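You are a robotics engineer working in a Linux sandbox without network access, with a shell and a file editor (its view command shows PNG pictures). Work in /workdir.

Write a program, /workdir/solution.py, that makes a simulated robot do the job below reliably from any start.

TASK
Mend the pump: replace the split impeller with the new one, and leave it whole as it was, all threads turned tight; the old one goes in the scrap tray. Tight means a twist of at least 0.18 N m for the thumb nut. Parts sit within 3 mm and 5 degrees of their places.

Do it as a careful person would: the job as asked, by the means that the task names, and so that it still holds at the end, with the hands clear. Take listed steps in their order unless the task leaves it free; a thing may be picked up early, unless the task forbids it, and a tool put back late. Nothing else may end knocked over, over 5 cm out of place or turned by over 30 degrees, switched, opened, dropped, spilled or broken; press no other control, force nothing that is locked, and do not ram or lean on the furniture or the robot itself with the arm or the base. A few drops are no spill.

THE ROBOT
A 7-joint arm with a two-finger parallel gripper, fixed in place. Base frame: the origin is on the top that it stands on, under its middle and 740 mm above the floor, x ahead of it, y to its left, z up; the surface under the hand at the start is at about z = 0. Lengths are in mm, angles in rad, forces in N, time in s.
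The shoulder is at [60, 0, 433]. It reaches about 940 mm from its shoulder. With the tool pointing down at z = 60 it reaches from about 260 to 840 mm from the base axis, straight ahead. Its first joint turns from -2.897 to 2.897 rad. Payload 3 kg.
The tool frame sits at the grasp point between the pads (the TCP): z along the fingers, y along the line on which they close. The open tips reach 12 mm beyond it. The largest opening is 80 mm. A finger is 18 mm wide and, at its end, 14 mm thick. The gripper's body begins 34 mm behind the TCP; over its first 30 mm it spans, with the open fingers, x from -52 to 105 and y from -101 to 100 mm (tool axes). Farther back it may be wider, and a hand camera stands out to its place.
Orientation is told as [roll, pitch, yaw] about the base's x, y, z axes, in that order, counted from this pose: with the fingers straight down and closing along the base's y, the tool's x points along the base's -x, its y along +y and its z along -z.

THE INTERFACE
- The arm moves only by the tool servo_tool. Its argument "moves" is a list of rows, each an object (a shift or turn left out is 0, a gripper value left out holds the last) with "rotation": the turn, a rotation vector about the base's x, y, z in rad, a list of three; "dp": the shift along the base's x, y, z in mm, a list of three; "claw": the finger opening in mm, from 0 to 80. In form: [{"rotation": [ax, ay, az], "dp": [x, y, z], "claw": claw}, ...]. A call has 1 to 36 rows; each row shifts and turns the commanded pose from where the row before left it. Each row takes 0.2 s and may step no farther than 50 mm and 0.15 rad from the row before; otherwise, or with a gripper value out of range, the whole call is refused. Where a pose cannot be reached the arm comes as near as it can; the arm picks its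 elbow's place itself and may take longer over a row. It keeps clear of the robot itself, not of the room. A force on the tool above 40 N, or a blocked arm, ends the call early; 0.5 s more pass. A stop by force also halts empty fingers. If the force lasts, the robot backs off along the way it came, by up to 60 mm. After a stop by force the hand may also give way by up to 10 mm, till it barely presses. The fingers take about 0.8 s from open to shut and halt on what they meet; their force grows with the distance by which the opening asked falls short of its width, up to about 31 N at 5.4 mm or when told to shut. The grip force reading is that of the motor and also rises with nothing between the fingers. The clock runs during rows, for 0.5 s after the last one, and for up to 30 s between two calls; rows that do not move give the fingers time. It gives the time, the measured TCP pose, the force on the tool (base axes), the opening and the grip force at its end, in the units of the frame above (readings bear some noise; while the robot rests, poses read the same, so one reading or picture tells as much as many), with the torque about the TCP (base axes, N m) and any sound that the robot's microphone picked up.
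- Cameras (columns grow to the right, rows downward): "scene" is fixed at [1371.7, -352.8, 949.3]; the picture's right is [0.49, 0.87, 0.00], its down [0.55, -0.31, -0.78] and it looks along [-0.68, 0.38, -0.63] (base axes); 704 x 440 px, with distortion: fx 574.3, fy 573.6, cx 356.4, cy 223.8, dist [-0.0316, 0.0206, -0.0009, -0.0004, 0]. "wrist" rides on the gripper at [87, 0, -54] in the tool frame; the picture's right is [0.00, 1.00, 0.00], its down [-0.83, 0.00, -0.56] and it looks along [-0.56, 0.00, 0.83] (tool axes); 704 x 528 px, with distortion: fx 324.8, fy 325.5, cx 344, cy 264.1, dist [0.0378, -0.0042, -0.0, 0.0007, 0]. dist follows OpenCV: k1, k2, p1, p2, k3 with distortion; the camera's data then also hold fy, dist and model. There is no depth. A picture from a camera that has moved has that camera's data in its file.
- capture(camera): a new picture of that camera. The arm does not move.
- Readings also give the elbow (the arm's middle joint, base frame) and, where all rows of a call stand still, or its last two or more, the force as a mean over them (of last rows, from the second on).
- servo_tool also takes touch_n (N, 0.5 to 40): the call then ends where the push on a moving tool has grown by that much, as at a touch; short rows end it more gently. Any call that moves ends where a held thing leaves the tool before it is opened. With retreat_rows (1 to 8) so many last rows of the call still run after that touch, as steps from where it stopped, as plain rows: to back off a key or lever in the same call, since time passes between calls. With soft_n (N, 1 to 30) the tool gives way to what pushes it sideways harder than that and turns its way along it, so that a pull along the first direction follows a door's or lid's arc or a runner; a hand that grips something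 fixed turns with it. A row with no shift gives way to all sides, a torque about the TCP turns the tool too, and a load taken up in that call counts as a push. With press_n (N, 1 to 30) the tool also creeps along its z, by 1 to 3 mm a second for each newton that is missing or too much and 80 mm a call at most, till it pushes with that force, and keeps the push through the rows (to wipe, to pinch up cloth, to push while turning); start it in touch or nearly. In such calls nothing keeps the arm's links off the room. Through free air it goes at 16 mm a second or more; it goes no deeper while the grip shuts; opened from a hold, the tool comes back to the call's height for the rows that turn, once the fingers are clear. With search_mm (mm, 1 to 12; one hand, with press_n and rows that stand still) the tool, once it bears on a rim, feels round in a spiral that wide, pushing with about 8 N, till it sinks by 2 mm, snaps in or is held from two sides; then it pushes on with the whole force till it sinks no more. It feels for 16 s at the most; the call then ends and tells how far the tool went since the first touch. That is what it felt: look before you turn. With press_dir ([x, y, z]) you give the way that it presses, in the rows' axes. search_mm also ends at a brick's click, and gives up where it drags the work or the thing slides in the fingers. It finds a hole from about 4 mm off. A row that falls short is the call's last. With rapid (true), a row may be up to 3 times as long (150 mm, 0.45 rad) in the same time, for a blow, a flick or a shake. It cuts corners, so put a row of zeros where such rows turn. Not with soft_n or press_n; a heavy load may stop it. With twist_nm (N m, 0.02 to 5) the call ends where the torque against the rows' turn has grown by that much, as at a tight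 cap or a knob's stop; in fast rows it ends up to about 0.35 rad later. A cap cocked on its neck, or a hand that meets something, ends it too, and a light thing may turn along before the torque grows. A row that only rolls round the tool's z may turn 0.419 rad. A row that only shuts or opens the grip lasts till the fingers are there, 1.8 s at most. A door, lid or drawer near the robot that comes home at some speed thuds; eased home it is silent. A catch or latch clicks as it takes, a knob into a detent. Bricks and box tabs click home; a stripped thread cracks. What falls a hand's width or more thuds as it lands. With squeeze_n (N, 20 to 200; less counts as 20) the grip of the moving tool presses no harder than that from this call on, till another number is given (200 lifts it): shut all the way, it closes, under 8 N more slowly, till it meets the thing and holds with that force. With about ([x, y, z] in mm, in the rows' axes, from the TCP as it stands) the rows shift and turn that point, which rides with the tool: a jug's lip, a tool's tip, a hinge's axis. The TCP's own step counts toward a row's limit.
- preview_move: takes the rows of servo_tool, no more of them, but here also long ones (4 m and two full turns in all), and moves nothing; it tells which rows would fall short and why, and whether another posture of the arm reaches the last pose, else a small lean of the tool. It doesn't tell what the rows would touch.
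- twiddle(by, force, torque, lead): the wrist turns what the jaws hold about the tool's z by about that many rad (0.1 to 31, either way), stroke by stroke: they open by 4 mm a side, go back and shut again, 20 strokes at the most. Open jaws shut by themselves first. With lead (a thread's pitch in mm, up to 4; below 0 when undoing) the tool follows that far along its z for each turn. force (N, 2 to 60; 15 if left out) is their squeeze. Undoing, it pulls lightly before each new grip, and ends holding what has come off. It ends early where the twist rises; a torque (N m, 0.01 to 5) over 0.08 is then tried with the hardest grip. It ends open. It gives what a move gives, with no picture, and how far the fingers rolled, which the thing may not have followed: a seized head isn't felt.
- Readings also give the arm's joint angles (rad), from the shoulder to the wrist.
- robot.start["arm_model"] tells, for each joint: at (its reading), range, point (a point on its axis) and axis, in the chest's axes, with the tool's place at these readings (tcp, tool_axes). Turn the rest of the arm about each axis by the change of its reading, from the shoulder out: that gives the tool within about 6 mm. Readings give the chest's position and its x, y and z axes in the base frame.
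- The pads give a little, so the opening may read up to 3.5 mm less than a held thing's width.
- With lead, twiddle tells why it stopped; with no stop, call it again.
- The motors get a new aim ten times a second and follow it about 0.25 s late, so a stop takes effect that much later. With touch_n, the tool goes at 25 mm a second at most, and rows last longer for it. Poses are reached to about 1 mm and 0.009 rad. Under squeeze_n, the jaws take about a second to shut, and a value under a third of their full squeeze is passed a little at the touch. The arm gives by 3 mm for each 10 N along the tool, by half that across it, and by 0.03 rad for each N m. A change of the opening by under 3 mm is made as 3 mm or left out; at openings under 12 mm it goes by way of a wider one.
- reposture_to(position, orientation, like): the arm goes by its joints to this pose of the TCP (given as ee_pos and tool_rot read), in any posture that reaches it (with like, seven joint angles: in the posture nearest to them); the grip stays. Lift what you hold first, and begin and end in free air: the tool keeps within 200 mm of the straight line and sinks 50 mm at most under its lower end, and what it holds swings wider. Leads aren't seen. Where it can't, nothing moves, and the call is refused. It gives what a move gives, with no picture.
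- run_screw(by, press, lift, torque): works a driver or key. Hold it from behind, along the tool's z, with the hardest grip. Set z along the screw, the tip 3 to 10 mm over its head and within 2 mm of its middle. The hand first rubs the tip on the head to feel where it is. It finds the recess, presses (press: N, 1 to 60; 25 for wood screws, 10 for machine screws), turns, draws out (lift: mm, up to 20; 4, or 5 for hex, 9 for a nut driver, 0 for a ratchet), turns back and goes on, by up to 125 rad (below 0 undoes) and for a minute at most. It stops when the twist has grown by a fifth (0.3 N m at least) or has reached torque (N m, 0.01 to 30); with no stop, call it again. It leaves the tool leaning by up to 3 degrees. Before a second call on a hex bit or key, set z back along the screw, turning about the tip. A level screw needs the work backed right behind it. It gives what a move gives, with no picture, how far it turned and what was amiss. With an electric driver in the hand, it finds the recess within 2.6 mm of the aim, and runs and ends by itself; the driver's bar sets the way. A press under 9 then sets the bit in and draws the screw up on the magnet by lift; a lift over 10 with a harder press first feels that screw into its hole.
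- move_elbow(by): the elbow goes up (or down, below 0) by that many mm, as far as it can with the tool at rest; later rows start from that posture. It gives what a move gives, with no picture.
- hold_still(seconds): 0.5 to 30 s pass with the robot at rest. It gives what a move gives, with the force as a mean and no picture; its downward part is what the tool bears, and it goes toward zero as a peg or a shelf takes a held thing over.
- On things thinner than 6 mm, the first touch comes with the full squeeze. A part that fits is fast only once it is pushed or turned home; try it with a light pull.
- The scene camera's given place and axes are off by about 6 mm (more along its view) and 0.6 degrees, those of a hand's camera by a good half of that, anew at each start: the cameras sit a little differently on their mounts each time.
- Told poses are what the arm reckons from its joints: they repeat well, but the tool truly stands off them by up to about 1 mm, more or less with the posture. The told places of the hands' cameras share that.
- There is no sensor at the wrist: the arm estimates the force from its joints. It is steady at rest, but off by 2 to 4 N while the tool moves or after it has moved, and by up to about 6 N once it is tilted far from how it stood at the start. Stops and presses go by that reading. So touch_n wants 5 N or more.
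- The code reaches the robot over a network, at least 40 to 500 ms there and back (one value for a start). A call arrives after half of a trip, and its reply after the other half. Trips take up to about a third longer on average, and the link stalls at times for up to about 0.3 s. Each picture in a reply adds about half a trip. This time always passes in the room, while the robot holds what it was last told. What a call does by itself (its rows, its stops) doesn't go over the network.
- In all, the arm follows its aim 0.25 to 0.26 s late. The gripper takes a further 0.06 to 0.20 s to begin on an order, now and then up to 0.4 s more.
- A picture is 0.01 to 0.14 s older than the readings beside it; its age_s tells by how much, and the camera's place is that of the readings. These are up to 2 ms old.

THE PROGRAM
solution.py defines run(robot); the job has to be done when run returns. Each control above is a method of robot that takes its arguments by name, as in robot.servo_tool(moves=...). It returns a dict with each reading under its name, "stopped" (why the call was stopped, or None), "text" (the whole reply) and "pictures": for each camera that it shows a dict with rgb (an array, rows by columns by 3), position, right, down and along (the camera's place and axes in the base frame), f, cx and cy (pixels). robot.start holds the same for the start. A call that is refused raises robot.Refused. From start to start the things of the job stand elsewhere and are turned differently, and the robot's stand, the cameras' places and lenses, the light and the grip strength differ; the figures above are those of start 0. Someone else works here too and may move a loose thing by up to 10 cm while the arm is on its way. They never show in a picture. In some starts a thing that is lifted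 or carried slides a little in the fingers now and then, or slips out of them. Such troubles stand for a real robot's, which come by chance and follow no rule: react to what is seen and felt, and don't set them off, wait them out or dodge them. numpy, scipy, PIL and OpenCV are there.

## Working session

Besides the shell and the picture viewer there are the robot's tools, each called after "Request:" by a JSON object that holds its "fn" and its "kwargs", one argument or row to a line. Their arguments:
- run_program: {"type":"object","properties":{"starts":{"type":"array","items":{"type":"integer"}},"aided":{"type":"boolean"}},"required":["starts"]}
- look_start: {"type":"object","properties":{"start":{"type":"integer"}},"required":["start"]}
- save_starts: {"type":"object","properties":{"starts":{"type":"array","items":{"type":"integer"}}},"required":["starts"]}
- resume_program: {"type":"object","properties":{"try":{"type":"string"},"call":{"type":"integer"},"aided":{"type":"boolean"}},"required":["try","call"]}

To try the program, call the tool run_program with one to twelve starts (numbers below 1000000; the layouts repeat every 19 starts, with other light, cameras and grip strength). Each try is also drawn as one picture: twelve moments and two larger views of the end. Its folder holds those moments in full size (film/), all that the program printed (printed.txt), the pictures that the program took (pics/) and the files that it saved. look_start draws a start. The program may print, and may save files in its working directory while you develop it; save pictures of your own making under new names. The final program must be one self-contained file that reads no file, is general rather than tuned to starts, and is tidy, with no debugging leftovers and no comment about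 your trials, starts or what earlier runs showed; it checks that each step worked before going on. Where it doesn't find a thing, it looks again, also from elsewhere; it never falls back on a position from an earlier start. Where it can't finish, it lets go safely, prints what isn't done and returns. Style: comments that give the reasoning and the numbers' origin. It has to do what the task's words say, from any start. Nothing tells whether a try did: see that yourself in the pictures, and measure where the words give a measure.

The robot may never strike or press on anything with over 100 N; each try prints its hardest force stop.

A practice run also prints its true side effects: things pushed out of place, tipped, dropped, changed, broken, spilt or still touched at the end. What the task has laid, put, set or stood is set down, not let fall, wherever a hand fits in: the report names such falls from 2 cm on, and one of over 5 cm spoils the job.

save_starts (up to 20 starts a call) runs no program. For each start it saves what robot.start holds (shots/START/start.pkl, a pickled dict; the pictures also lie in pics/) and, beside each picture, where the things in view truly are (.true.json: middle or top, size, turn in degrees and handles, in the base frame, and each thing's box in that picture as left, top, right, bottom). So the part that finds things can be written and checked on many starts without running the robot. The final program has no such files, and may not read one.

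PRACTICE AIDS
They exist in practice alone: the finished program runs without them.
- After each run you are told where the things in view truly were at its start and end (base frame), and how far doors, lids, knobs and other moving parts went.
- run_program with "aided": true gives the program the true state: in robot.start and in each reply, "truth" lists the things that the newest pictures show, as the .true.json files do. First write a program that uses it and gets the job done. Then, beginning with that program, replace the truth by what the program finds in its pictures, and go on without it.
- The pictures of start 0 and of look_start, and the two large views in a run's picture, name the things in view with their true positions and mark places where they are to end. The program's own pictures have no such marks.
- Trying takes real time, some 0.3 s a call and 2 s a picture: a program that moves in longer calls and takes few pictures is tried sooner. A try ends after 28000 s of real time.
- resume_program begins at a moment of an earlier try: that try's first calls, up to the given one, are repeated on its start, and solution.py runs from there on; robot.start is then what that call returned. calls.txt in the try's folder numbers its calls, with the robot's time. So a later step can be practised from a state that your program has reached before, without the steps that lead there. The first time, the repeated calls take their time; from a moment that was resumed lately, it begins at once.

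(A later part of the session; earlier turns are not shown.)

Request:
{"fn": "run_program", "kwargs": {
  "starts": [200,201,202,203,204,205,206,207,208,209,210,211],
  "aided": true
}}

```text
start 200: the program ran to its end; ended at 1073 s after 387 calls; force stops 0; side effects: none; picture: runs/037_start200/film.png
truly, at the start (base frame, mm): new impeller middle [513.0, 268.0, 11.0], turned -40.0 degrees; pump chamber middle [507.0, 145.0, 83.0], turned 0.0 degrees; inlet cover middle [500.0, 145.0, 106.0], turned 0.0 degrees; thumb nut middle [528.0, 173.0, 118.0], turned 0.0 degrees; thumb nut middle [472.0, 117.0, 118.0], turned 0.0 degrees; scrap tray top [770.0, 21.0, 4.0], turned 162.0 degrees; green cotton reel middle [320.0, -185.0, 28.0], turned -3.0 degrees; purple cotton reel middle [680.0, -105.0, 28.0], turned -1.0 degrees
truly, at the end (base frame, mm): new impeller middle [529.0, 315.0, 11.0], turned 3.0 degrees; pump chamber middle [507.0, 145.0, 83.0], turned 0.0 degrees; inlet cover middle [500.0, 145.0, 107.0], turned 0.0 degrees; thumb nut middle [595.0, 134.0, 12.0], turned -170.0 degrees; thumb nut middle [472.0, 117.0, 118.0], turned 0.0 degrees; scrap tray top [770.0, 21.0, 4.0], turned 162.0 degrees; pump leaflet middle [502.0, 430.0, 133.0], turned -3.0 degrees; scrap tray middle [770.0, 21.0, 15.0], turned 162.0 degrees; purple cotton reel middle [680.0, -105.0, 28.0], turned -1.0 degrees
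DROP thumb nut [554.4 209.5  12.5] yaw 173.3 tilt 89.0
DROP thumb nut [599.1 149.9   9.8] yaw -78.0 tilt 78.2
! pick the new impeller is not between the fingers
! pick the new impeller is not between the fingers
! pick the new impeller is not between the fingers
! pick the new impeller is not between the fingers
! pick the new impeller is not between the fingers
! pick the new impeller is not between the fingers
! pick the new impeller is not between the fingers
! pick the new impeller is not between the fingers
! pick the new impeller is not between the fingers
! pick the new impeller is not between the fingers
! pick the new impeller is not between the fingers
! pick the new impeller is not between the fingers
"solution.py", line 1652, in persist
    return step(part)
  File "solution.py", line 1796, in hold
    job.take(part)
    ~~~~~~~~^^^^^^
  File "solution.py", line 1602, in take
    self.pick(part, goals)
    ~~~~~~~~~^^^^^^^^^^^^^
  File "solution.py", line 1719, in g
    try: r = f(self, *a, **k)
             ~^^^^^^^^^^^^^^^
  File "solution.py", line 1370, in pick
    self.check_grip(part)
    ~~~~~~~~~~~~~~~^^^^^^
  File "solution.py", line 1325, in check_grip
    raise Trouble(f'the {part.name} is not between the fingers')
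<run_path>.Trouble: the new impeller is not between the fingers

start 201: the program ran to its end; ended at 535 s after 232 calls; force stops 0; side effects: none; picture: runs/037_start201/film.png
truly, at the start (base frame, mm): new impeller middle [571.0, 55.0, 11.0], turned 77.0 degrees; pump chamber middle [457.0, 145.0, 83.0], turned 0.0 degrees; inlet cover middle [450.0, 145.0, 106.0], turned 0.0 degrees; thumb nut middle [478.0, 173.0, 118.0], turned 0.0 degrees; thumb nut middle [422.0, 117.0, 118.0], turned 0.0 degrees; scrap tray top [614.0, 205.0, 4.0], turned -59.0 degrees; pump leaflet middle [446.0, 460.0, 133.0], turned 1.0 degrees
truly, at the end (base frame, mm): new impeller middle [405.0, 5.0, 11.0], turned -37.0 degrees; pump chamber middle [457.0, 145.0, 83.0], turned 0.0 degrees; inlet cover middle [450.0, 145.0, 107.0], turned 0.0 degrees; thumb nut middle [489.0, -99.0, 16.0], turned 88.0 degrees; scrap tray top [614.0, 205.0, 4.0], turned -59.0 degrees; purple cotton reel middle [630.0, -105.0, 28.0], turned -1.0 degrees; green cotton reel middle [270.0, -185.0, 28.0], turned -3.0 degrees; scrap tray middle [614.0, 205.0, 15.0], turned -59.0 degrees
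DROP thumb nut [449.2   6.2  -0.4] yaw -0.0 tilt 0.0
DROP thumb nut [473.2  75.3  -0.8] yaw 0.0 tilt 0.0
DROP new impeller [465.   29.8  20.6] yaw 15.2 tilt 134.0
! carry the arm did not get where it was sent (stopped in row 9: the held thing lef
: return _travel(self, goal)
                ~~~~~~~^^^^^^^^^^^^
  File "solution.py", line 960, in travel
    self.arm.follow(*legs, stride=20 if self.held else 40)
    ~~~~~~~~~~~~~~~^^^^^^^^^^^^^^^^^^^^^^^^^^^^^^^^^^^^^^^
  File "solution.py", line 1773, in _follow2
    return _follow(self, *legs, stride=stride)
  File "solution.py", line 756, in follow
    raise Trouble(f'the arm did not get where it was sent ({stopped or "out of reach"})')
<run_path>.Trouble: the arm did not get where it was sent (stopped in row 9: the held thing left the tool; the commanded pose is now the measured one)

start 202: the program ran to its end; ended at 580 s after 254 calls; force stops 0; side effects: none; picture: runs/037_start202/film.png
truly, at the start (base frame, mm): new impeller middle [516.0, 199.0, 11.0], turned -76.0 degrees; pump chamber middle [457.0, 95.0, 83.0], turned 0.0 degrees; inlet cover middle [450.0, 95.0, 106.0], turned 0.0 degrees; thumb nut middle [478.0, 123.0, 118.0], turned 0.0 degrees; thumb nut middle [422.0, 67.0, 118.0], turned 0.0 degrees; scrap tray top [700.0, 155.0, 4.0], turned 0.0 degrees; pump leaflet middle [373.0, 379.0, 133.0], turned 9.0 degrees
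truly, at the end (base frame, mm): new impeller middle [450.0, -46.0, 11.0], turned -180.0 degrees; pump chamber middle [457.0, 95.0, 83.0], turned 0.0 degrees; inlet cover middle [450.0, 95.0, 107.0], turned 0.0 degrees; thumb nut middle [556.0, -40.0, 16.0], turned 33.0 degrees; thumb nut middle [422.0, 67.0, 118.0], turned 0.0 degrees; scrap tray top [700.0, 155.0, 4.0], turned 0.0 degrees; purple cotton reel middle [630.0, -155.0, 28.0], turned -1.0 degrees; scrap tray middle [700.0, 155.0, 15.0], turned 0.0 degrees; green cotton reel middle [270.0, -235.0, 28.0], turned -3.0 degrees
DROP thumb nut [464.9   9.1  -0.6] yaw -40.0 tilt 0.0
DROP thumb nut [391.2  61.1   9.1] yaw -0.0 tilt 0.0
DROP new impeller [554.5 217.2   0.1] yaw 32.3 tilt 0.0
righted

start 203: the program ran to its end; ended at 662 s after 278 calls; force stops 0; side effects: none; picture: runs/037_start203/film.png
truly, at the start (base frame, mm): new impeller middle [444.0, 456.0, 11.0], turned 76.0 degrees; pump chamber middle [362.0, 355.0, 83.0], turned 45.0 degrees; inlet cover middle [357.0, 350.0, 106.0], turned 45.0 degrees; thumb nut middle [357.0, 390.0, 118.0], turned 45.0 degrees; thumb nut middle [357.0, 310.0, 118.0], turned 45.0 degrees; scrap tray top [491.0, 569.0, 4.0], turned 45.0 degrees; green cotton reel middle [463.0, -11.0, 28.0], turned 42.0 degrees
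truly, at the end (base frame, mm): new impeller middle [456.0, 248.0, 11.0], turned -161.0 degrees; pump chamber middle [362.0, 355.0, 83.0], turned 45.0 degrees; inlet cover middle [357.0, 350.0, 107.0], turned 45.0 degrees; thumb nut middle [525.0, 330.0, 16.0], turned -79.0 degrees; thumb nut middle [357.0, 310.0, 118.0], turned 45.0 degrees; scrap tray top [491.0, 569.0, 4.0], turned 45.0 degrees; purple cotton reel middle [661.0, 301.0, 28.0], turned 44.0 degrees; scrap tray middle [491.0, 569.0, 15.0], turned 45.0 degrees; green cotton reel middle [463.0, -11.0, 28.0], turned 42.0 degrees
DROP thumb nut [242.2 514.7   8.2] yaw 62.9 tilt 77.9
DROP thumb nut [418.5 374.5   9.2] yaw -99.9 tilt 0.0
DROP new impeller [241.4 383.8  -0.2] yaw 24.4 tilt 0.0
righted

start 204: the program ran to its end; ended at 560 s after 235 calls; force stops 0; side effects: none; picture: runs/037_start204/film.png
truly, at the start (base frame, mm): new impeller middle [621.0, 107.0, 11.0], turned -60.0 degrees; pump chamber middle [507.0, 145.0, 83.0], turned 0.0 degrees; inlet cover middle [500.0, 145.0, 106.0], turned 0.0 degrees; thumb nut middle [528.0, 173.0, 118.0], turned 0.0 degrees; thumb nut middle [472.0, 117.0, 118.0], turned 0.0 degrees; split impeller middle [500.0, 145.0, 84.0], turned 0.0 degrees; scrap tray top [683.0, -16.0, 4.0], turned -178.0 degrees; green cotton reel middle [320.0, -185.0, 28.0], turned -3.0 degrees; purple cotton reel middle [680.0, -105.0, 28.0], turned -1.0 degrees; scrap tray middle [683.0, -16.0, 15.0], turned -178.0 degrees; pump leaflet middle [566.0, 320.0, 133.0], turned -1.0 degrees
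truly, at the end (base frame, mm): new impeller middle [501.0, 3.0, 11.0], turned -80.0 degrees; pump chamber middle [507.0, 145.0, 83.0], turned 0.0 degrees; inlet cover middle [500.0, 145.0, 107.0], turned 0.0 degrees; thumb nut middle [395.0, 9.0, 16.0], turned 134.0 degrees; thumb nut middle [472.0, 117.0, 118.0], turned 0.0 degrees; scrap tray top [683.0, -16.0, 4.0], turned -178.0 degrees; green cotton reel middle [320.0, -185.0, 28.0], turned -3.0 degrees; pump leaflet middle [566.0, 320.0, 133.0], turned -1.0 degrees; purple cotton reel middle [680.0, -105.0, 28.0], turned -1.0 degrees; scrap tray middle [683.0, -16.0, 15.0], turned -178.0 degrees
DROP thumb nut [291.9 148.4  10.8] yaw -0.4 tilt 83.9
DROP thumb nut [430.  110.6   9.6] yaw 0.0 tilt 0.0
DROP new impeller [555.1  66.5  -0.1] yaw -2.5 tilt 0.0
righted

start 205: the program ran to its end; ended at 755 s after 340 calls; force stops 0; side effects: none; picture: runs/037_start205/film.png
truly, at the start (base frame, mm): new impeller middle [493.0, 155.0, 11.0], turned 120.0 degrees; pump chamber middle [357.0, 145.0, 83.0], turned 0.0 degrees; inlet cover middle [350.0, 145.0, 106.0], turned 0.0 degrees; thumb nut middle [378.0, 173.0, 118.0], turned 0.0 degrees; thumb nut middle [322.0, 117.0, 118.0], turned 0.0 degrees; scrap tray top [489.0, 12.0, 4.0], turned 147.0 degrees; purple cotton reel middle [530.0, -105.0, 28.0], turned -1.0 degrees; scrap tray middle [489.0, 12.0, 15.0], turned 147.0 degrees; green cotton reel middle [170.0, -185.0, 28.0], turned -3.0 degrees
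truly, at the end (base frame, mm): new impeller middle [380.0, -83.0, 11.0], turned 120.0 degrees; pump chamber middle [357.0, 145.0, 83.0], turned 0.0 degrees; inlet cover middle [350.0, 145.0, 107.0], turned 0.0 degrees; thumb nut middle [595.0, 105.0, 16.0], turned 155.0 degrees; thumb nut middle [322.0, 117.0, 118.0], turned 0.0 degrees; scrap tray top [490.0, 11.0, 4.0], turned 147.0 degrees; scrap tray middle [490.0, 11.0, 15.0], turned 147.0 degrees; purple cotton reel middle [530.0, -105.0, 28.0], turned -1.0 degrees; pump leaflet middle [427.0, 392.0, 133.0], turned -12.0 degrees
DROP thumb nut [ 263.8 -138.6    8.7] yaw -36.2 tilt 79.3
DROP thumb nut [375.4  98.7   9.4] yaw 0.0 tilt 0.0
DROP new impeller [375.4  99.9  45.1] yaw 99.0 tilt 179.5
righted

start 206: the program ran to its end; ended at 774 s after 305 calls; force stops 0; side effects: none; picture: runs/037_start206/film.png
truly, at the start (base frame, mm): new impeller middle [655.0, 200.0, 11.0], turned -121.0 degrees; pump chamber middle [557.0, 95.0, 83.0], turned 0.0 degrees; inlet cover middle [550.0, 95.0, 106.0], turned 0.0 degrees; thumb nut middle [578.0, 123.0, 118.0], turned 0.0 degrees; thumb nut middle [522.0, 66.0, 118.0], turned 0.0 degrees; scrap tray top [800.0, 155.0, 4.0], turned 0.0 degrees; pump leaflet middle [621.0, 400.0, 133.0], turned -2.0 degrees
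truly, at the end (base frame, mm): new impeller middle [655.0, 200.0, 11.0], turned -121.0 degrees; pump chamber middle [557.0, 95.0, 83.0], turned 0.0 degrees; inlet cover middle [550.0, 95.0, 107.0], turned 0.0 degrees; thumb nut middle [567.0, 170.0, 16.0], turned -129.0 degrees; thumb nut middle [522.0, 66.0, 118.0], turned 0.0 degrees; scrap tray top [800.0, 155.0, 4.0], turned 0.0 degrees; pump leaflet middle [621.0, 400.0, 133.0], turned -2.0 degrees; scrap tray middle [800.0, 155.0, 15.0], turned 0.0 degrees; purple cotton reel middle [730.0, -155.0, 28.0], turned -1.0 degrees
DROP thumb nut [565.5 169.6  -1.2] yaw 0.0 tilt 0.0
! reach the fingers did not get round the thumb nut
! reach the fingers did not get round the thumb nut
! reach the fingers did not get round the thumb nut
! reach the fingers did not get round the thumb nut
! reach the fingers did not get round the thumb nut
! reach the fingers did not get round the thumb nut
! reach the fingers did not get round the thumb nut
! reach the fingers did not get round the thumb nut
! reach the fingers did not get round the thumb nut
! reach the fingers did not get round the thumb nut
! reach the fingers did not get round the thumb nut
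! reach the fingers did not get round the thumb nut
602, in take
    self.pick(part, goals)
    ~~~~~~~~~^^^^^^^^^^^^^
  File "solution.py", line 1719, in g
    try: r = f(self, *a, **k)
             ~^^^^^^^^^^^^^^^
  File "solution.py", line 1368, in pick
    self.reach(part, lambda: self.choose_grasp(part, goals))
    ~~~~~~~~~~^^^^^^^^^^^^^^^^^^^^^^^^^^^^^^^^^^^^^^^^^^^^^^
  File "solution.py", line 1719, in g
    try: r = f(self, *a, **k)
             ~^^^^^^^^^^^^^^^
  File "solution.py", line 1363, in reach
    raise Trouble(f'the fingers did not get round the {part.name}')
<run_path>.Trouble: the fingers did not get round the thumb nut

start 207: the program ran to its end; ended at 514 s after 226 calls; force stops 0; side effects: none; picture: runs/037_start207/film.png
truly, at the start (base frame, mm): new impeller middle [266.0, 586.0, 11.0], turned 76.0 degrees; pump chamber middle [155.0, 457.0, 83.0], turned 90.0 degrees; inlet cover middle [155.0, 450.0, 106.0], turned 90.0 degrees; thumb nut middle [127.0, 478.0, 118.0], turned 90.0 degrees; thumb nut middle [183.0, 422.0, 118.0], turned 90.0 degrees; split impeller middle [155.0, 450.0, 84.0], turned 90.0 degrees; scrap tray top [95.0, 700.0, 4.0], turned 90.0 degrees; pump leaflet middle [-75.0, 547.0, 133.0], turned 91.0 degrees; purple cotton reel middle [405.0, 630.0, 28.0], turned 89.0 degrees
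truly, at the end (base frame, mm): new impeller middle [296.0, 476.0, 11.0], turned 60.0 degrees; pump chamber middle [155.0, 457.0, 83.0], turned 90.0 degrees; inlet cover middle [155.0, 450.0, 107.0], turned 90.0 degrees; thumb nut middle [295.0, 376.0, 16.0], turned -128.0 degrees; thumb nut middle [183.0, 422.0, 118.0], turned 90.0 degrees; scrap tray top [95.0, 700.0, 4.0], turned 90.0 degrees; green cotton reel middle [485.0, 270.0, 28.0], turned 87.0 degrees; purple cotton reel middle [405.0, 630.0, 28.0], turned 89.0 degrees
DROP thumb nut [ 74.9 409.1  -0.7] yaw 0.0 tilt 0.0
DROP thumb nut [224.7 400.   -0.8] yaw 0.0 tilt 0.0
DROP new impeller [230.3 470.7  -0.2] yaw 15.4 tilt 0.0
righted

start 208: the program ran to its end; ended at 631 s after 306 calls; force stops 0; side effects: none; picture: runs/037_start208/film.png
truly, at the start (base frame, mm): new impeller middle [642.0, 43.0, 11.0], turned 16.0 degrees; pump chamber middle [457.0, 145.0, 83.0], turned 0.0 degrees; inlet cover middle [450.0, 145.0, 106.0], turned 0.0 degrees; thumb nut middle [478.0, 173.0, 118.0], turned 0.0 degrees; thumb nut middle [422.0, 117.0, 118.0], turned 0.0 degrees; split impeller middle [450.0, 145.0, 84.0], turned 0.0 degrees; scrap tray top [610.0, 216.0, 4.0], turned -57.0 degrees; scrap tray middle [610.0, 216.0, 15.0], turned -57.0 degrees; purple cotton reel middle [630.0, -105.0, 28.0], turned -1.0 degrees; green cotton reel middle [270.0, -185.0, 28.0], turned -3.0 degrees
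truly, at the end (base frame, mm): new impeller middle [449.0, 4.0, 11.0], turned 41.0 degrees; pump chamber middle [457.0, 145.0, 83.0], turned 0.0 degrees; inlet cover middle [450.0, 145.0, 107.0], turned 0.0 degrees; thumb nut middle [550.0, -1.0, 16.0], turned -77.0 degrees; thumb nut middle [422.0, 117.0, 118.0], turned 0.0 degrees; scrap tray top [610.0, 216.0, 4.0], turned -57.0 degrees; purple cotton reel middle [630.0, -105.0, 28.0], turned -1.0 degrees; scrap tray middle [610.0, 216.0, 15.0], turned -57.0 degrees; green cotton reel middle [270.0, -185.0, 28.0], turned -3.0 degrees
DROP thumb nut [479.9  15.9   8.7] yaw -56.3 tilt 77.6
DROP thumb nut [428.7 308.   32.7] yaw 180.0 tilt 178.7
DROP new impeller [381.6  53.3   0.3] yaw 28.8 tilt 0.0
righted

start 209: the program ran to its end; ended at 306 s after 177 calls; force stops 0; side effects: none; picture: runs/037_start209/film.png
truly, at the start (base frame, mm): new impeller middle [421.0, 57.0, 11.0], turned 112.0 degrees; pump chamber middle [557.0, 145.0, 83.0], turned 0.0 degrees; inlet cover middle [550.0, 145.0, 106.0], turned 0.0 degrees; thumb nut middle [578.0, 173.0, 118.0], turned 0.0 degrees; thumb nut middle [522.0, 117.0, 118.0], turned 0.0 degrees; scrap tray top [694.0, 194.0, 4.0], turned 112.0 degrees; pump leaflet middle [636.0, 464.0, 133.0], turned -2.0 degrees
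truly, at the end (base frame, mm): new impeller middle [421.0, 57.0, 11.0], turned 112.0 degrees; pump chamber middle [557.0, 145.0, 83.0], turned 0.0 degrees; inlet cover middle [550.0, 145.0, 107.0], turned 0.0 degrees; thumb nut middle [306.0, 229.0, 12.0], turned 26.0 degrees; thumb nut middle [522.0, 117.0, 118.0], turned 0.0 degrees; scrap tray top [694.0, 194.0, 4.0], turned 112.0 degrees; pump leaflet middle [636.0, 464.0, 133.0], turned -2.0 degrees; scrap tray middle [694.0, 194.0, 15.0], turned 112.0 degrees
DROP thumb nut [490.2 294.6  32.6] yaw 180.0 tilt 178.9
! search the thumb nut cannot be found
^^^^^^^^^^^
  File "solution.py", line 1422, in park
    return self.set_down(part, place)
           ~~~~~~~~~~~~~^^^^^^^^^^^^^
  File "solution.py", line 1719, in g
    try: r = f(self, *a, **k)
             ~^^^^^^^^^^^^^^^
  File "solution.py", line 1405, in set_down
    return self.search(part) if part.lost else views
           ~~~~~~~~~~~^^^^^^
  File "solution.py", line 1719, in g
    try: r = f(self, *a, **k)
             ~^^^^^^^^^^^^^^^
  File "solution.py", line 1115, in search
    raise DeadEnd(f'the {thing.name} cannot be found')
<run_path>.DeadEnd: the thumb nut cannot be found

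start 210: the program ran to its end; ended at 595 s after 191 calls; force stops 0; side effects: none; picture: runs/037_start210/film.png
truly, at the start (base frame, mm): new impeller middle [161.0, 731.0, 11.0], turned 164.0 degrees; pump chamber middle [195.0, 593.0, 83.0], turned -90.0 degrees; inlet cover middle [195.0, 600.0, 106.0], turned -90.0 degrees; thumb nut middle [223.0, 572.0, 118.0], turned -90.0 degrees; thumb nut middle [166.0, 628.0, 118.0], turned -90.0 degrees; scrap tray top [216.0, 437.0, 4.0], turned 94.0 degrees; purple cotton reel middle [-55.0, 420.0, 28.0], turned -91.0 degrees; scrap tray middle [216.0, 437.0, 15.0], turned 94.0 degrees
truly, at the end (base frame, mm): new impeller middle [339.0, 567.0, 13.0], turned 8.0 degrees; pump chamber middle [195.0, 593.0, 83.0], turned -90.0 degrees; inlet cover middle [195.0, 600.0, 107.0], turned -90.0 degrees; thumb nut middle [342.0, 455.0, 12.0], turned -115.0 degrees; thumb nut middle [166.0, 628.0, 118.0], turned -90.0 degrees; scrap tray top [216.0, 437.0, 4.0], turned 94.0 degrees; purple cotton reel middle [-55.0, 420.0, 28.0], turned -91.0 degrees
DROP thumb nut [199.5 524.4   9.5] yaw -0.0 tilt 0.0
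DROP thumb nut [325.4 458.    9.5] yaw -1.6 tilt 78.7
DROP new impeller [184.1 597.3  61.7] yaw 19.6 tilt 31.5
! nudge there is no room to take the new impeller
lution.py", line 1368, in pick
    self.reach(part, lambda: self.choose_grasp(part, goals))
    ~~~~~~~~~~^^^^^^^^^^^^^^^^^^^^^^^^^^^^^^^^^^^^^^^^^^^^^^
  File "solution.py", line 1719, in g
    try: r = f(self, *a, **k)
             ~^^^^^^^^^^^^^^^
  File "solution.py", line 1349, in reach
    self.nudge(part)
    ~~~~~~~~~~^^^^^^
  File "solution.py", line 1719, in g
    try: r = f(self, *a, **k)
             ~^^^^^^^^^^^^^^^
  File "solution.py", line 1340, in nudge
    raise DeadEnd(f'there is no room to take the {part.name}')
<run_path>.DeadEnd: there is no room to take the new impeller

start 211: the program ran to its end; ended at 569 s after 235 calls; force stops 0; side effects: none; picture: runs/037_start211/film.png
truly, at the start (base frame, mm): new impeller middle [543.0, 120.0, 11.0], turned -51.0 degrees; pump chamber middle [457.0, 245.0, 83.0], turned 0.0 degrees; inlet cover middle [450.0, 245.0, 106.0], turned 0.0 degrees; thumb nut middle [478.0, 273.0, 118.0], turned 0.0 degrees; thumb nut middle [422.0, 217.0, 118.0], turned 0.0 degrees; split impeller middle [450.0, 245.0, 84.0], turned 0.0 degrees; scrap tray top [703.0, 223.0, 4.0], turned 164.0 degrees; purple cotton reel middle [630.0, -5.0, 28.0], turned -1.0 degrees; scrap tray middle [703.0, 223.0, 15.0], turned 164.0 degrees
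truly, at the end (base frame, mm): new impeller middle [426.0, 105.0, 11.0], turned -120.0 degrees; pump chamber middle [457.0, 245.0, 83.0], turned 0.0 degrees; inlet cover middle [450.0, 245.0, 107.0], turned 0.0 degrees; thumb nut middle [285.0, 265.0, 16.0], turned 6.0 degrees; thumb nut middle [422.0, 217.0, 118.0], turned 0.0 degrees; scrap tray top [703.0, 223.0, 4.0], turned 164.0 degrees; pump leaflet middle [489.0, 534.0, 133.0], turned 6.0 degrees; green cotton reel middle [270.0, -85.0, 28.0], turned -3.0 degrees
DROP thumb nut [474.6 418.1  32.3] yaw 180.0 tilt 179.7
DROP thumb nut [503.  172.8  -0.8] yaw -0.0 tilt 0.0
DROP new impeller [515.6 314.9   5.2] yaw 29.1 tilt 17.1
righted
```

```bash
cd /workdir; ls; ls runs | tail -30; wc -l src/*.py; cat src/90_dev.py
```

```text
build.sh
dev
pics
runs
shots
solution.py
src
src_v1
src_v2
src_v3
src_v4
start0
033_start179
033_start180
033_start55
033_start56
034_start1000
034_start1001
034_start1002
034_start1003
034_start1004
034_start1005
034_start1006
034_start1007
034_start1008
034_start1009
034_start1010
034_start1011
035_start1003
036_start1008
037_start200
037_start201
037_start202
037_start203
037_start204
037_start205
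037_start206
037_start207
037_start208
037_start209
037_start210
037_start211
  201 src/10_geometry.py
   88 src/20_parts.py
  317 src/30_vision.py
  197 src/40_arm.py
  371 src/50_bench.py
  522 src/60_job.py
  118 src/90_dev.py
 1814 total


# ======================= DEVELOPMENT LOGGING ONLY =======================
import pickle, time, traceback, functools
_L = open('log.txt', 'w'); _S = dict(depth=0, n=0, truth=[], job=None, calls=0, time=0)
np.set_printoptions(precision=2, suppress=True, linewidth=250)
def _log(*a): print('  ' * _S['depth'] + ' '.join(str(x) for x in a), file=_L, flush=True)
def _p(T): return 'None' if T is None else f"{T[:3,3].round(1)} yaw {yaw_of(T)/DEG:.1f} tilt {tilt_of(T)/DEG:.1f}"
def _short(a):
    if isinstance(a, Thing): return a.name
    if isinstance(a, Grasp): return f'{_p(a.pose)} w {a.width}'
    if isinstance(a, np.ndarray) and a.shape == (4, 4): return _p(a)
    if isinstance(a, (float, np.floating)): return f'{a:.2f}'
    if isinstance(a, (list, tuple)): return '(' + ','.join(_short(x) for x in a[:3]) + ')' if len(a) < 4 else f'[{len(a)}]'
    if isinstance(a, (int, str, bool, np.bool_, type(None))): return str(a)
    return '.'
def _trace(cls, name, quiet=False):
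    f = getattr(cls, name)
    @functools.wraps(f)
    def g(self, *a, **k):
        if not quiet: _log(f'{name}({", ".join(_short(x) for x in a)}) call {_S["calls"]} t {_S["time"]}')
        _S['depth'] += 1
        try: r = f(self, *a, **k)
        except Trouble as e:
            if not getattr(e, 'told', 0): _log('!! TROUBLE', e); e.told = 1; print('!', name, str(e)[:75])
            raise
        finally: _S['depth'] -= 1
        if quiet: _log(f'{name}({", ".join(_short(x) for x in a[:1])}) ->', _short(r))
        return r
    setattr(cls, name, g)
for _n in 'survey search nudge reach pick carry let_go set_down park scrap offer check_home seat unscrew screw_on tighten take_off throw_out put_on back_off inspect leave'.split(): _trace(Job, _n)
for _n in 'stroke match choose_goal choose_grasp swing calibrate is_clear'.split(): _trace(Job, _n, True)
_fit = fit
def fit(shape, guess, spread, views, *a, **k):
    r = _fit(shape, guess, spread, views, *a, **k)
    if not _S.get('finding'): _log(f'~fit {r[1]:.2f} moved {(r[0]-guess)[:3,3].round(1)} {(turn_of(r[0]@inverse(guess))/DEG).round(1)}')
    return r
_spot = Bench.spot
def _spot2(self, thing, views, fallen=False):
    _S['finding'] = 1; t = time.process_time(); r = _spot(self, thing, views, fallen); _S['finding'] = 0
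    _log(f'SPOT {thing.name} views {len(views)} fallen {fallen} ->', r, _p(thing.pose) if r else '', f'cpu {time.process_time()-t:.1f}',
         *[f"| T {x['centre']} yaw {x['yaw']} tilt {x.get('tilt')}" for x in _S['truth'] or [] if x['name'] == thing.name and 'centre' in x]); return r
Bench.spot = _spot2
_look = Bench.look
def _look2(self, *a):
    v = _look(self, *a); _S['n'] += 1
    pic = dict(_S['pic']); ok, png = cv2.imencode('.png', pic.pop('rgb'))
    pickle.dump(dict(pic=pic, png=png, tool=self.arm.tool, w=self.arm.opening, mount=self.mount, wood=self.wood, truth=_S['truth'], pump=self.pump, leaflet=self.leaflet,
                     things=[(t.name, t.pose, t.lost) for t in self.things], held=self.things.index(self.held) if self.held else None, in_hand=self.in_hand), open(f'v{_S["n"]:03d}.pkl', 'wb'))
    tcp = self.arm.tool[:3, 3]
    near = sorted([t for t in _S['truth'] or [] if 'centre' in t], key=lambda t: np.linalg.norm(np.array(t['centre']) - tcp))[:1]
    _log(f'LOOK {_S["n"]} (call {_S["calls"]})', *[f"T: {t['name']} {t['centre'][:2]} z {t.get('foot_top_z')} yaw {t['yaw']} tilt {t.get('tilt')}" for t in near])
    return v
Bench.look = _look2
_held = Bench.sight_held
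def _held2(self, view):
    a = self.in_hand; r = _held(self, view); b = self.in_hand
    _log('IN HAND', b[:3, 3].round(1), 'change', (b - a)[:3, 3].round(1), (turn_of(b @ inverse(a)) / DEG).round(1)); return r
Bench.sight_held = _held2
DROPS = 0
MODE = 'right'
_follow = Arm.follow
_rng = np.random.default_rng()
_travel = Bench.travel
def _travel2(self, goal):
    _S['job'] = self; _S['armed'] = bool(self.held) and _S.get('drops', 0) < DROPS and _rng.random() < 0.3
    try: return _travel(self, goal)
    finally: _S['armed'] = False
def _follow2(self, *legs, stride=40.0):
    if _S.get('armed') and len(legs) >= 3:
        _S['armed'] = False; _S['drops'] = _S.get('drops', 0) + 1
        poses = [self.tool] + [p for leg in legs for p in leg]; rows = rows_along(poses, stride)
        k = int(_rng.integers(1, len(rows) + 1)); self.run(rows[:k] + [STILL, STILL])
        self.run([{'claw': self.opening + 6}]); self.run([{'claw': 0}, STILL, STILL, STILL])
        _log('TEST DROP', _S['job'].held.name, 'at', self.tool[:3, 3]); print('TEST DROP', _S['job'].held.name, self.tool[:3, 3].round())
        raise Trouble('test drop')
    return _follow(self, *legs, stride=stride)
Bench.travel, Arm.follow = _travel2, _follow2
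class _Robot:
    def __init__(self, robot): self.r, self.start, self.Refused = robot, robot.start, robot.Refused
    def __getattr__(self, name):
        def f(**k):
            o = getattr(self.r, name)(**k); _S['calls'] += 1
            if name == 'capture': _S['pic'] = o['pictures'][k['camera']]; _S['truth'] = o.get('truth'); return o
            if name == 'preview_move': _log('preview', o['text'][:100].replace('\n', ' ')); return o
            _S['time'] = o['time']; rows = k.get('moves', [])
            d = sum((np.array(r.get('dp', (0, 0, 0)), float) for r in rows), np.zeros(3))
            extra = [l for l in o['text'].split('\n') if l.startswith(('out of reach', 'heard', 'stopped')) or ':' not in l or 'search' in l or 'felt' in l]
            _log(f'>{_S["calls"]}', name if name != 'servo_tool' else '', len(rows), d.round(1), {a: b for a, b in k.items() if a != 'moves'} or '', '->', o['ee_pos'], o['tool_rot'], 'w', o['grip_width'], 'F', o['contact_force'], 'Mz', o['moment'][2],
                 'q3', o['joint angles'][2], 'q7', o['joint angles'][6], *['## ' + e[:150] for e in extra])
            return o
        return f
_run = run
def _right_test(robot):
    job = Job(robot); job.survey(); nut = job.nuts[0]
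    job.persist(job.take_off, nut)
    def hold(part):
        if job.held is part: job.park(part)
        for _ in range(4):
            job.take(part)
            if lean_of(job.in_hand) < 5 * DEG: return
            job.park(part)
        raise Trouble('no straight hold')
    for part in (nut, nut, job.new):
        job.persist(hold, part)
        try:
            a = _rng.uniform(0, 6.28); place = job.pump[:3, 3] + _rng.uniform(40, 105) * np.array([np.cos(a), np.sin(a), 0])
            job.travel(tool_at(*job.station(place), 175, twist_of(job.arm.tool)))
            job.arm.run([{'claw': job.arm.opening + 6}]); job.arm.run([{'claw': 0}, STILL, STILL, STILL])
        except Trouble: pass
        _log('TEST DROP', part.name); job.back_off(part); job.search(part); print('DROP', part.name, _p(part.pose))
    job.persist(hold, job.new); job.park(job.new); job.persist(hold, nut); job.park(nut); print('righted'); job.leave()
if MODE == 'right': _run = _right_test
def run(robot):
    t = time.process_time()
    try: _run(_Robot(robot))
    except Exception: _log(traceback.format_exc()); print(traceback.format_exc()[-600:])
    _log('cpu', time.process_time() - t)
```

```bash
cd /workdir; cat src/10_geometry.py src/20_parts.py
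```

```text
from collections import namedtuple
from itertools import islice, product

import cv2
import numpy as np
from scipy import ndimage
from scipy.spatial.transform import Rotation

# --------------------------------------------------------------------------
# Poses are 4 x 4 matrices; lengths are in mm and angles in rad.
# --------------------------------------------------------------------------

DEG = np.pi / 180
FINGERS_DOWN = np.diag([-1.0, 1.0, -1.0, 1.0])  # the tool at roll = pitch = yaw = 0


def pose(position=(0, 0, 0), turn=(0, 0, 0)):
    """The pose with this origin and this rotation vector."""
    T = np.eye(4)
    T[:3, :3] = cv2.Rodrigues(np.array(turn, float))[0]
    T[:3, 3] = position
    return T


def upright(x=0.0, y=0.0, z=0.0, yaw=0.0):
    return pose((x, y, z), (0, 0, yaw))


def inverse(T):
    return np.linalg.inv(T)


def apply(T, points):
    return np.asarray(points, float) @ T[:3, :3].T + T[:3, 3]


def turn_of(T):
    return Rotation.from_matrix(T[:3, :3]).as_rotvec()


def yaw_of(T):
    return np.arctan2(T[1, 0], T[0, 0])


def tilt_of(T):
    return np.arccos(np.clip(T[2, 2], -1, 1))


def lean_of(tool):
    """How far the fingers point away from straight down."""
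    return tilt_of(tool @ FINGERS_DOWN)


def levelled(T):
    return upright(*T[:3, 3], yaw_of(T))


def wrap(angle, period=2 * np.pi):
    return (angle + period / 2) % period - period / 2


def shifted(T, shift):
    """T moved along the base's axes."""
    return pose(shift) @ T


def raised(T, by):
    return shifted(T, (0, 0, by))


def gap(A, B):
    """The distance between two poses' origins on the table's plane."""
    return np.hypot(*(A[:2, 3] - B[:2, 3]))


# --------------------------------------------------------------------------
# Shapes: every part is a few cylinders and boxes, plus lines on its faces.
# --------------------------------------------------------------------------

def circle(radius, z, x=0.0, y=0.0):
    """Points about 1.5 mm apart on a level circle, and their tangents."""
    a = np.linspace(0, 2 * np.pi, int(np.clip(4.1 * radius, 12, 100)), endpoint=False)
    c, s = np.cos(a), np.sin(a)
    return np.c_[x + radius * c, y + radius * s, z + 0 * a], np.c_[-s, c, 0 * a]


def line(a, b):
    """Points about 1.5 mm apart on a line (40 at most), and their tangents."""
    a, b = np.array(a, float), np.array(b, float)
    length = np.linalg.norm(b - a)
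    n = int(np.clip(length / 1.53, 1, 40))
    t = (np.arange(n) + 0.5) / n
    return a + np.outer(t, b - a), np.tile((b - a) / length, (n, 1))


def outline(corners, z):
    """The sides of a level polygon."""
    return [line((*a, z), (*b, z)) for a, b in zip(corners, corners[1:] + corners[:1])]


class Solid:
    """A box or a cylinder round its own z. `edges` names those that show in pictures:
    t(op), b(ottom), s(ides)."""

    def __init__(self, round_, frame, half, edges, colour):
        self.round, self.frame, self.half = round_, frame, np.array(half, float)
        self.edges, self.colour, self.back = edges, colour, inverse(frame)

    def curves(self, eye):
        """Its edges as seen from `eye`: (points, tangents) in the part's frame."""
        a, b, h = self.half
        ends = [z for key, z in (('t', h), ('b', -h)) if key in self.edges]
        if self.round:
            found = [circle(a, z) for z in ends]
            x, y, _ = apply(self.back, eye)
            spread = np.arccos(min(1.0, a / max(np.hypot(x, y), 1e-6)))
            posts = [(a * np.cos(t), a * np.sin(t)) for t in np.arctan2(y, x) + np.array([-spread, spread])]
        else:
            posts = [(a, b), (-a, b), (-a, -b), (a, -b)]
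            found = [side for z in ends for side in outline(posts, z)]
        if 's' in self.edges:
            found += [line((*post, -h), (*post, h)) for post in posts]
        return [(apply(self.frame, P), D @ self.frame[:3, :3].T) for P, D in found]

    def corners(self):
        """Points whose hull is the solid."""
        a = np.arange(16) * np.pi / 8
        ring = np.c_[np.cos(a), np.sin(a)] if self.round else [(1, 1), (-1, 1), (-1, -1), (1, -1)]
        return apply(self.frame, np.array([(x, y, z) for x, y in ring for z in (-1, 1)]) * self.half)

    def hides(self, eye, points):
        """Which points lie behind or inside it. It is shrunk a little, so as not to hide its own edges."""
        o, d = apply(self.back, eye), (points - eye) @ self.back[:3, :3].T + 1e-9
        half = self.half - 0.15
        t1, t2 = (-half - o) / d, (half - o) / d
        enter, leave = np.minimum(t1, t2), np.maximum(t1, t2)
        if self.round:
            a, b = (d[:, :2] ** 2).sum(1), d[:, :2] @ o[:2]
            root = np.sqrt(np.maximum(b * b - a * (o[:2] @ o[:2] - half[0] ** 2), 0))
            enter[:, 0], leave[:, 0] = (-b - root) / a, (-b + root) / a
        return np.maximum(enter.max(1), 0) < np.minimum(leave.min(1), 1)

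    def distance(self, points):
        """Signed distance of points in the part's frame from its surface."""
        q = np.abs(points @ self.back[:3, :3].T + self.back[:3, 3])
        if self.round:
            q[..., 0], q[..., 1] = np.hypot(q[..., 0], q[..., 1]), -1e6
        q -= self.half
        return np.linalg.norm(np.maximum(q, 0), axis=-1) + np.minimum(q.max(-1), 0)

    def skin(self, step):
        """Points about `step` apart on its surface, its edges included."""
        grid = np.stack(np.meshgrid(*[np.linspace(-1, 1, int(np.ceil(2 * h / step)) + 1) for h in self.half]), -1)
        P = grid.reshape(-1, 3)
        P = P[np.abs(P).max(1) > 0.999]
        if self.round:  # draw each square of the grid in to a circle
            P[:, :2] *= (np.abs(P[:, :2]).max(1) / np.maximum(np.hypot(P[:, 0], P[:, 1]), 1e-9))[:, None]
        return apply(self.frame, P * self.half)


def cylinder(radius, z0, z1, at=np.eye(4), edges='tbs', colour=None):
    return Solid(True, at @ upright(z=(z0 + z1) / 2), (radius, radius, (z1 - z0) / 2), edges, colour)


def box(low, high, at=np.eye(4), edges='tbs', colour=None):
    low, high = np.array(low, float), np.array(high, float)
    return Solid(False, at @ pose((low + high) / 2), (high - low) / 2, edges, colour)


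class Shape:
    def __init__(self, solids, marks=()):
        self.solids, self.marks = list(solids), list(marks)

    def at(self, T):
        return Shape([Solid(s.round, T @ s.frame, s.half, s.edges, s.colour) for s in self.solids],
                     [(apply(T, P), D @ T[:3, :3].T) for P, D in self.marks])

    def __add__(self, other):
        return Shape(self.solids + other.solids, self.marks + other.marks)

    def curves(self, eye):
        found = self.marks + [c for s in self.solids if s.edges for c in s.curves(eye)]
        return np.vstack([P for P, _ in found]), np.vstack([D for _, D in found])

    def corners(self):
        return np.vstack([s.corners() for s in self.solids])

    def hides(self, eye, points):
        hidden = np.zeros(len(points), bool)
        for s in self.solids:
            hidden |= s.hides(eye, points)
        return hidden

    def distance(self, points):
        return np.min([s.distance(points) for s in self.solids], axis=0)

    def skin(self, step):
        return np.vstack([s.skin(step) for s in self.solids])


NOTHING = Shape([])


# --------------------------------------------------------------------------
# The things of the job. Sizes were measured on the parts in the hand camera.
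# Each stands on z = 0 of its own frame; the pump's x points out of its outlet.
# --------------------------------------------------------------------------

# Colours are told against the table's, so that the light's colour and strength drop out:
# log(red / green), log(blue / green), log brightness; then how far hue and brightness stray in shade.
WOOD = (0.0, 0.0, 0.0, 0.11, 0.85)
RED = (0.8, 0.2, -0.7, 0.3, 1.2)
BLUE = (-0.41, 0.45, -0.65, 0.17, 0.9)
PALE = (-0.14, 0.27, -0.2, 0.11, 0.9)
GREY = (-0.18, 0.31, -0.45, 0.14, 0.85)
DARK = (-0.19, 0.34, -0.9, 0.12, 0.6)
CREAM = (-0.12, 0.17, -0.15, 0.08, 0.95)
BROWN = (0.078, -0.02, -0.95, 0.07, 1.1)  # only its redness tells it from wood in shade

STUDS = [upright(yaw=a) @ upright(40) for a in (45 * DEG, 225 * DEG)]
STUD_TIP = 114.5
PITCH = 1.0  # of the studs' right-hand thread
LEAD = PITCH / (2 * np.pi)  # a nut's travel for each rad
THREAD = 6.0  # a nut comes free of the thread so far above its seat


def ears(height, colour):
    """The two bored ears by which the chamber and the cover sit on the studs."""
    return Shape([cylinder(9, 0, height, stud, colour=colour) for stud in STUDS]
                 + [box((-14, -4, 0), (-8.5, 4, height), stud, edges='') for stud in STUDS],
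                 [circle(4.5, height, *stud[:2, 3]) for stud in STUDS])


def impeller(colour):
    return Shape([cylinder(18, 0, 3.1, edges='tb', colour=colour), cylinder(7, 1, 21.3, edges='s', colour=colour),
                  cylinder(6.3, 20, 22, edges='t')]
                 + [box((5, -1, 3.1), (18, 1, 13.4), upright(yaw=k * 60 * DEG)) for k in range(6)])


ARROW = [(44.9, -9.3), (63.2, -9.3), (63.2, -15.2), (76.5, -6.1), (63.2, 3.0), (63.2, -2.9), (44.9, -2.9)]
MOTOR = Shape(
    [box((-80, -55, 0), (80, 55, 9), edges='t', colour=BLUE),
     box((-37, -31, 8), (37, 31, 25), edges=''), box((-36, -25, 8), (34, 25, 63), edges=''),
     cylinder(32, 63, 70, edges='t'), cylinder(12.7, 70, 73, edges=''), cylinder(3, 73, 86.4, edges='t')]
    + [solid for stud in STUDS for solid in (cylinder(9, 63, 70.6, stud, edges='t'),
                                             cylinder(2.95, 70, 113, stud, edges='s'),
                                             cylinder(2, 110, STUD_TIP, stud, edges='t'))],
    [circle(3.35, 11.7, x, y) for x in (-70, 70) for y in (-45, 45)]  # the plate's screws
    + [circle(22.2, 70.5), circle(24.6, 70.5)] + outline(ARROW, 9.1))  # the sealing ring, the arrow

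OUTLET = pose((0, 0, 13.3), (0, 90 * DEG, 0))
CHAMBER = ears(26, GREY) + Shape(
    [cylinder(26, 0, 26, colour=GREY), cylinder(9.1, 20, 44.6, OUTLET, edges='s', colour=GREY),
     cylinder(9.7, 44.6, 49.4, OUTLET)], [circle(11.9, 26)])
COVER = ears(6, CREAM) + Shape(
    [cylinder(26, 0, 6, colour=CREAM), cylinder(13.1, 2, 17, edges='s', colour=CREAM),
     cylinder(13.85, 17, 19, edges='t'), cylinder(12.7, 17, 21, edges='t')], [circle(10, 21)])
NUT = Shape([cylinder(8.6, 0, 3.5, edges='tb'), cylinder(6.95, 1, 22, edges='s', colour=RED),
             cylinder(13.1, 21.2, 31.8, colour=RED)])
WHOLE_PUMP = (MOTOR + CHAMBER.at(upright(z=70)) + COVER.at(upright(z=96))
              + NUT.at(STUDS[0] @ upright(z=102)) + NUT.at(STUDS[1] @ upright(z=102)))

TRAY = Shape([box((-60, -45, 0), (60, 45, 4), edges='', colour=DARK)]
             + [box(low, high, upright(yaw=a), edges='', colour=DARK) for a in (0, np.pi)
                for low, high in (((-58, 45, 0), (58, 49.5, 29.5)), ((60, -43, 0), (64.5, 43, 29.5)))],
             [line(*apply(upright(yaw=a), ends)) for a in (0, np.pi)  # the rim, without its round corners
              for ends in ([(-52, 50, 30), (52, 50, 30)], [(65, -37, 30), (65, 37, 30)])])
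TRAY_FLOOR = 4.0

# The leaflet is an A3 card that leans back on a foot; its frame is at the middle of its lower edge.
LEAFLET_CARD = pose((0, 0, 1.5), (62 * DEG, 0, 0))
LEAFLET = Shape([box((-210, 0, -3), (210, 299, 0), LEAFLET_CARD, edges='t', colour=PALE),
                 box((-210, 5, 0), (210, 193, 3), edges='')])

# The robot's own plate overhangs the table; on it stand a post and the arm, which keeps clear of itself.
STAND = Shape([box((-215, -135, 0), (155, 225, 105)), cylinder(35, 105, 700, upright(-160, 165))])
ARM_FOOT = Shape([cylinder(95, 105, 520, upright(50))])


def fingers(opening, spare=0.0):
    """The two fingers in the tool's frame, `spare` larger than they are."""
    y = opening / 2
    return Shape([box(np.subtract(low, spare), np.add(high, spare), upright(yaw=a), edges='') for a in (0, np.pi)
                  for low, high in (((-9.5, y + 1, -11), (9.5, y + 15, 12)), ((-11, y + 4, -40), (11, y + 31, -11)))])


# The rest of the hand, in the tool's frame: body, flange, camera, and the box opposite the camera.
PALM = Shape([box((-32, -102, -104), (32, 102, -35)), box((-44, -95, -150), (44, 95, -104)),
              box((30, -22, -88), (118, 22, -38)), box((-53, -20, -80), (-30, 20, -38))])
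```

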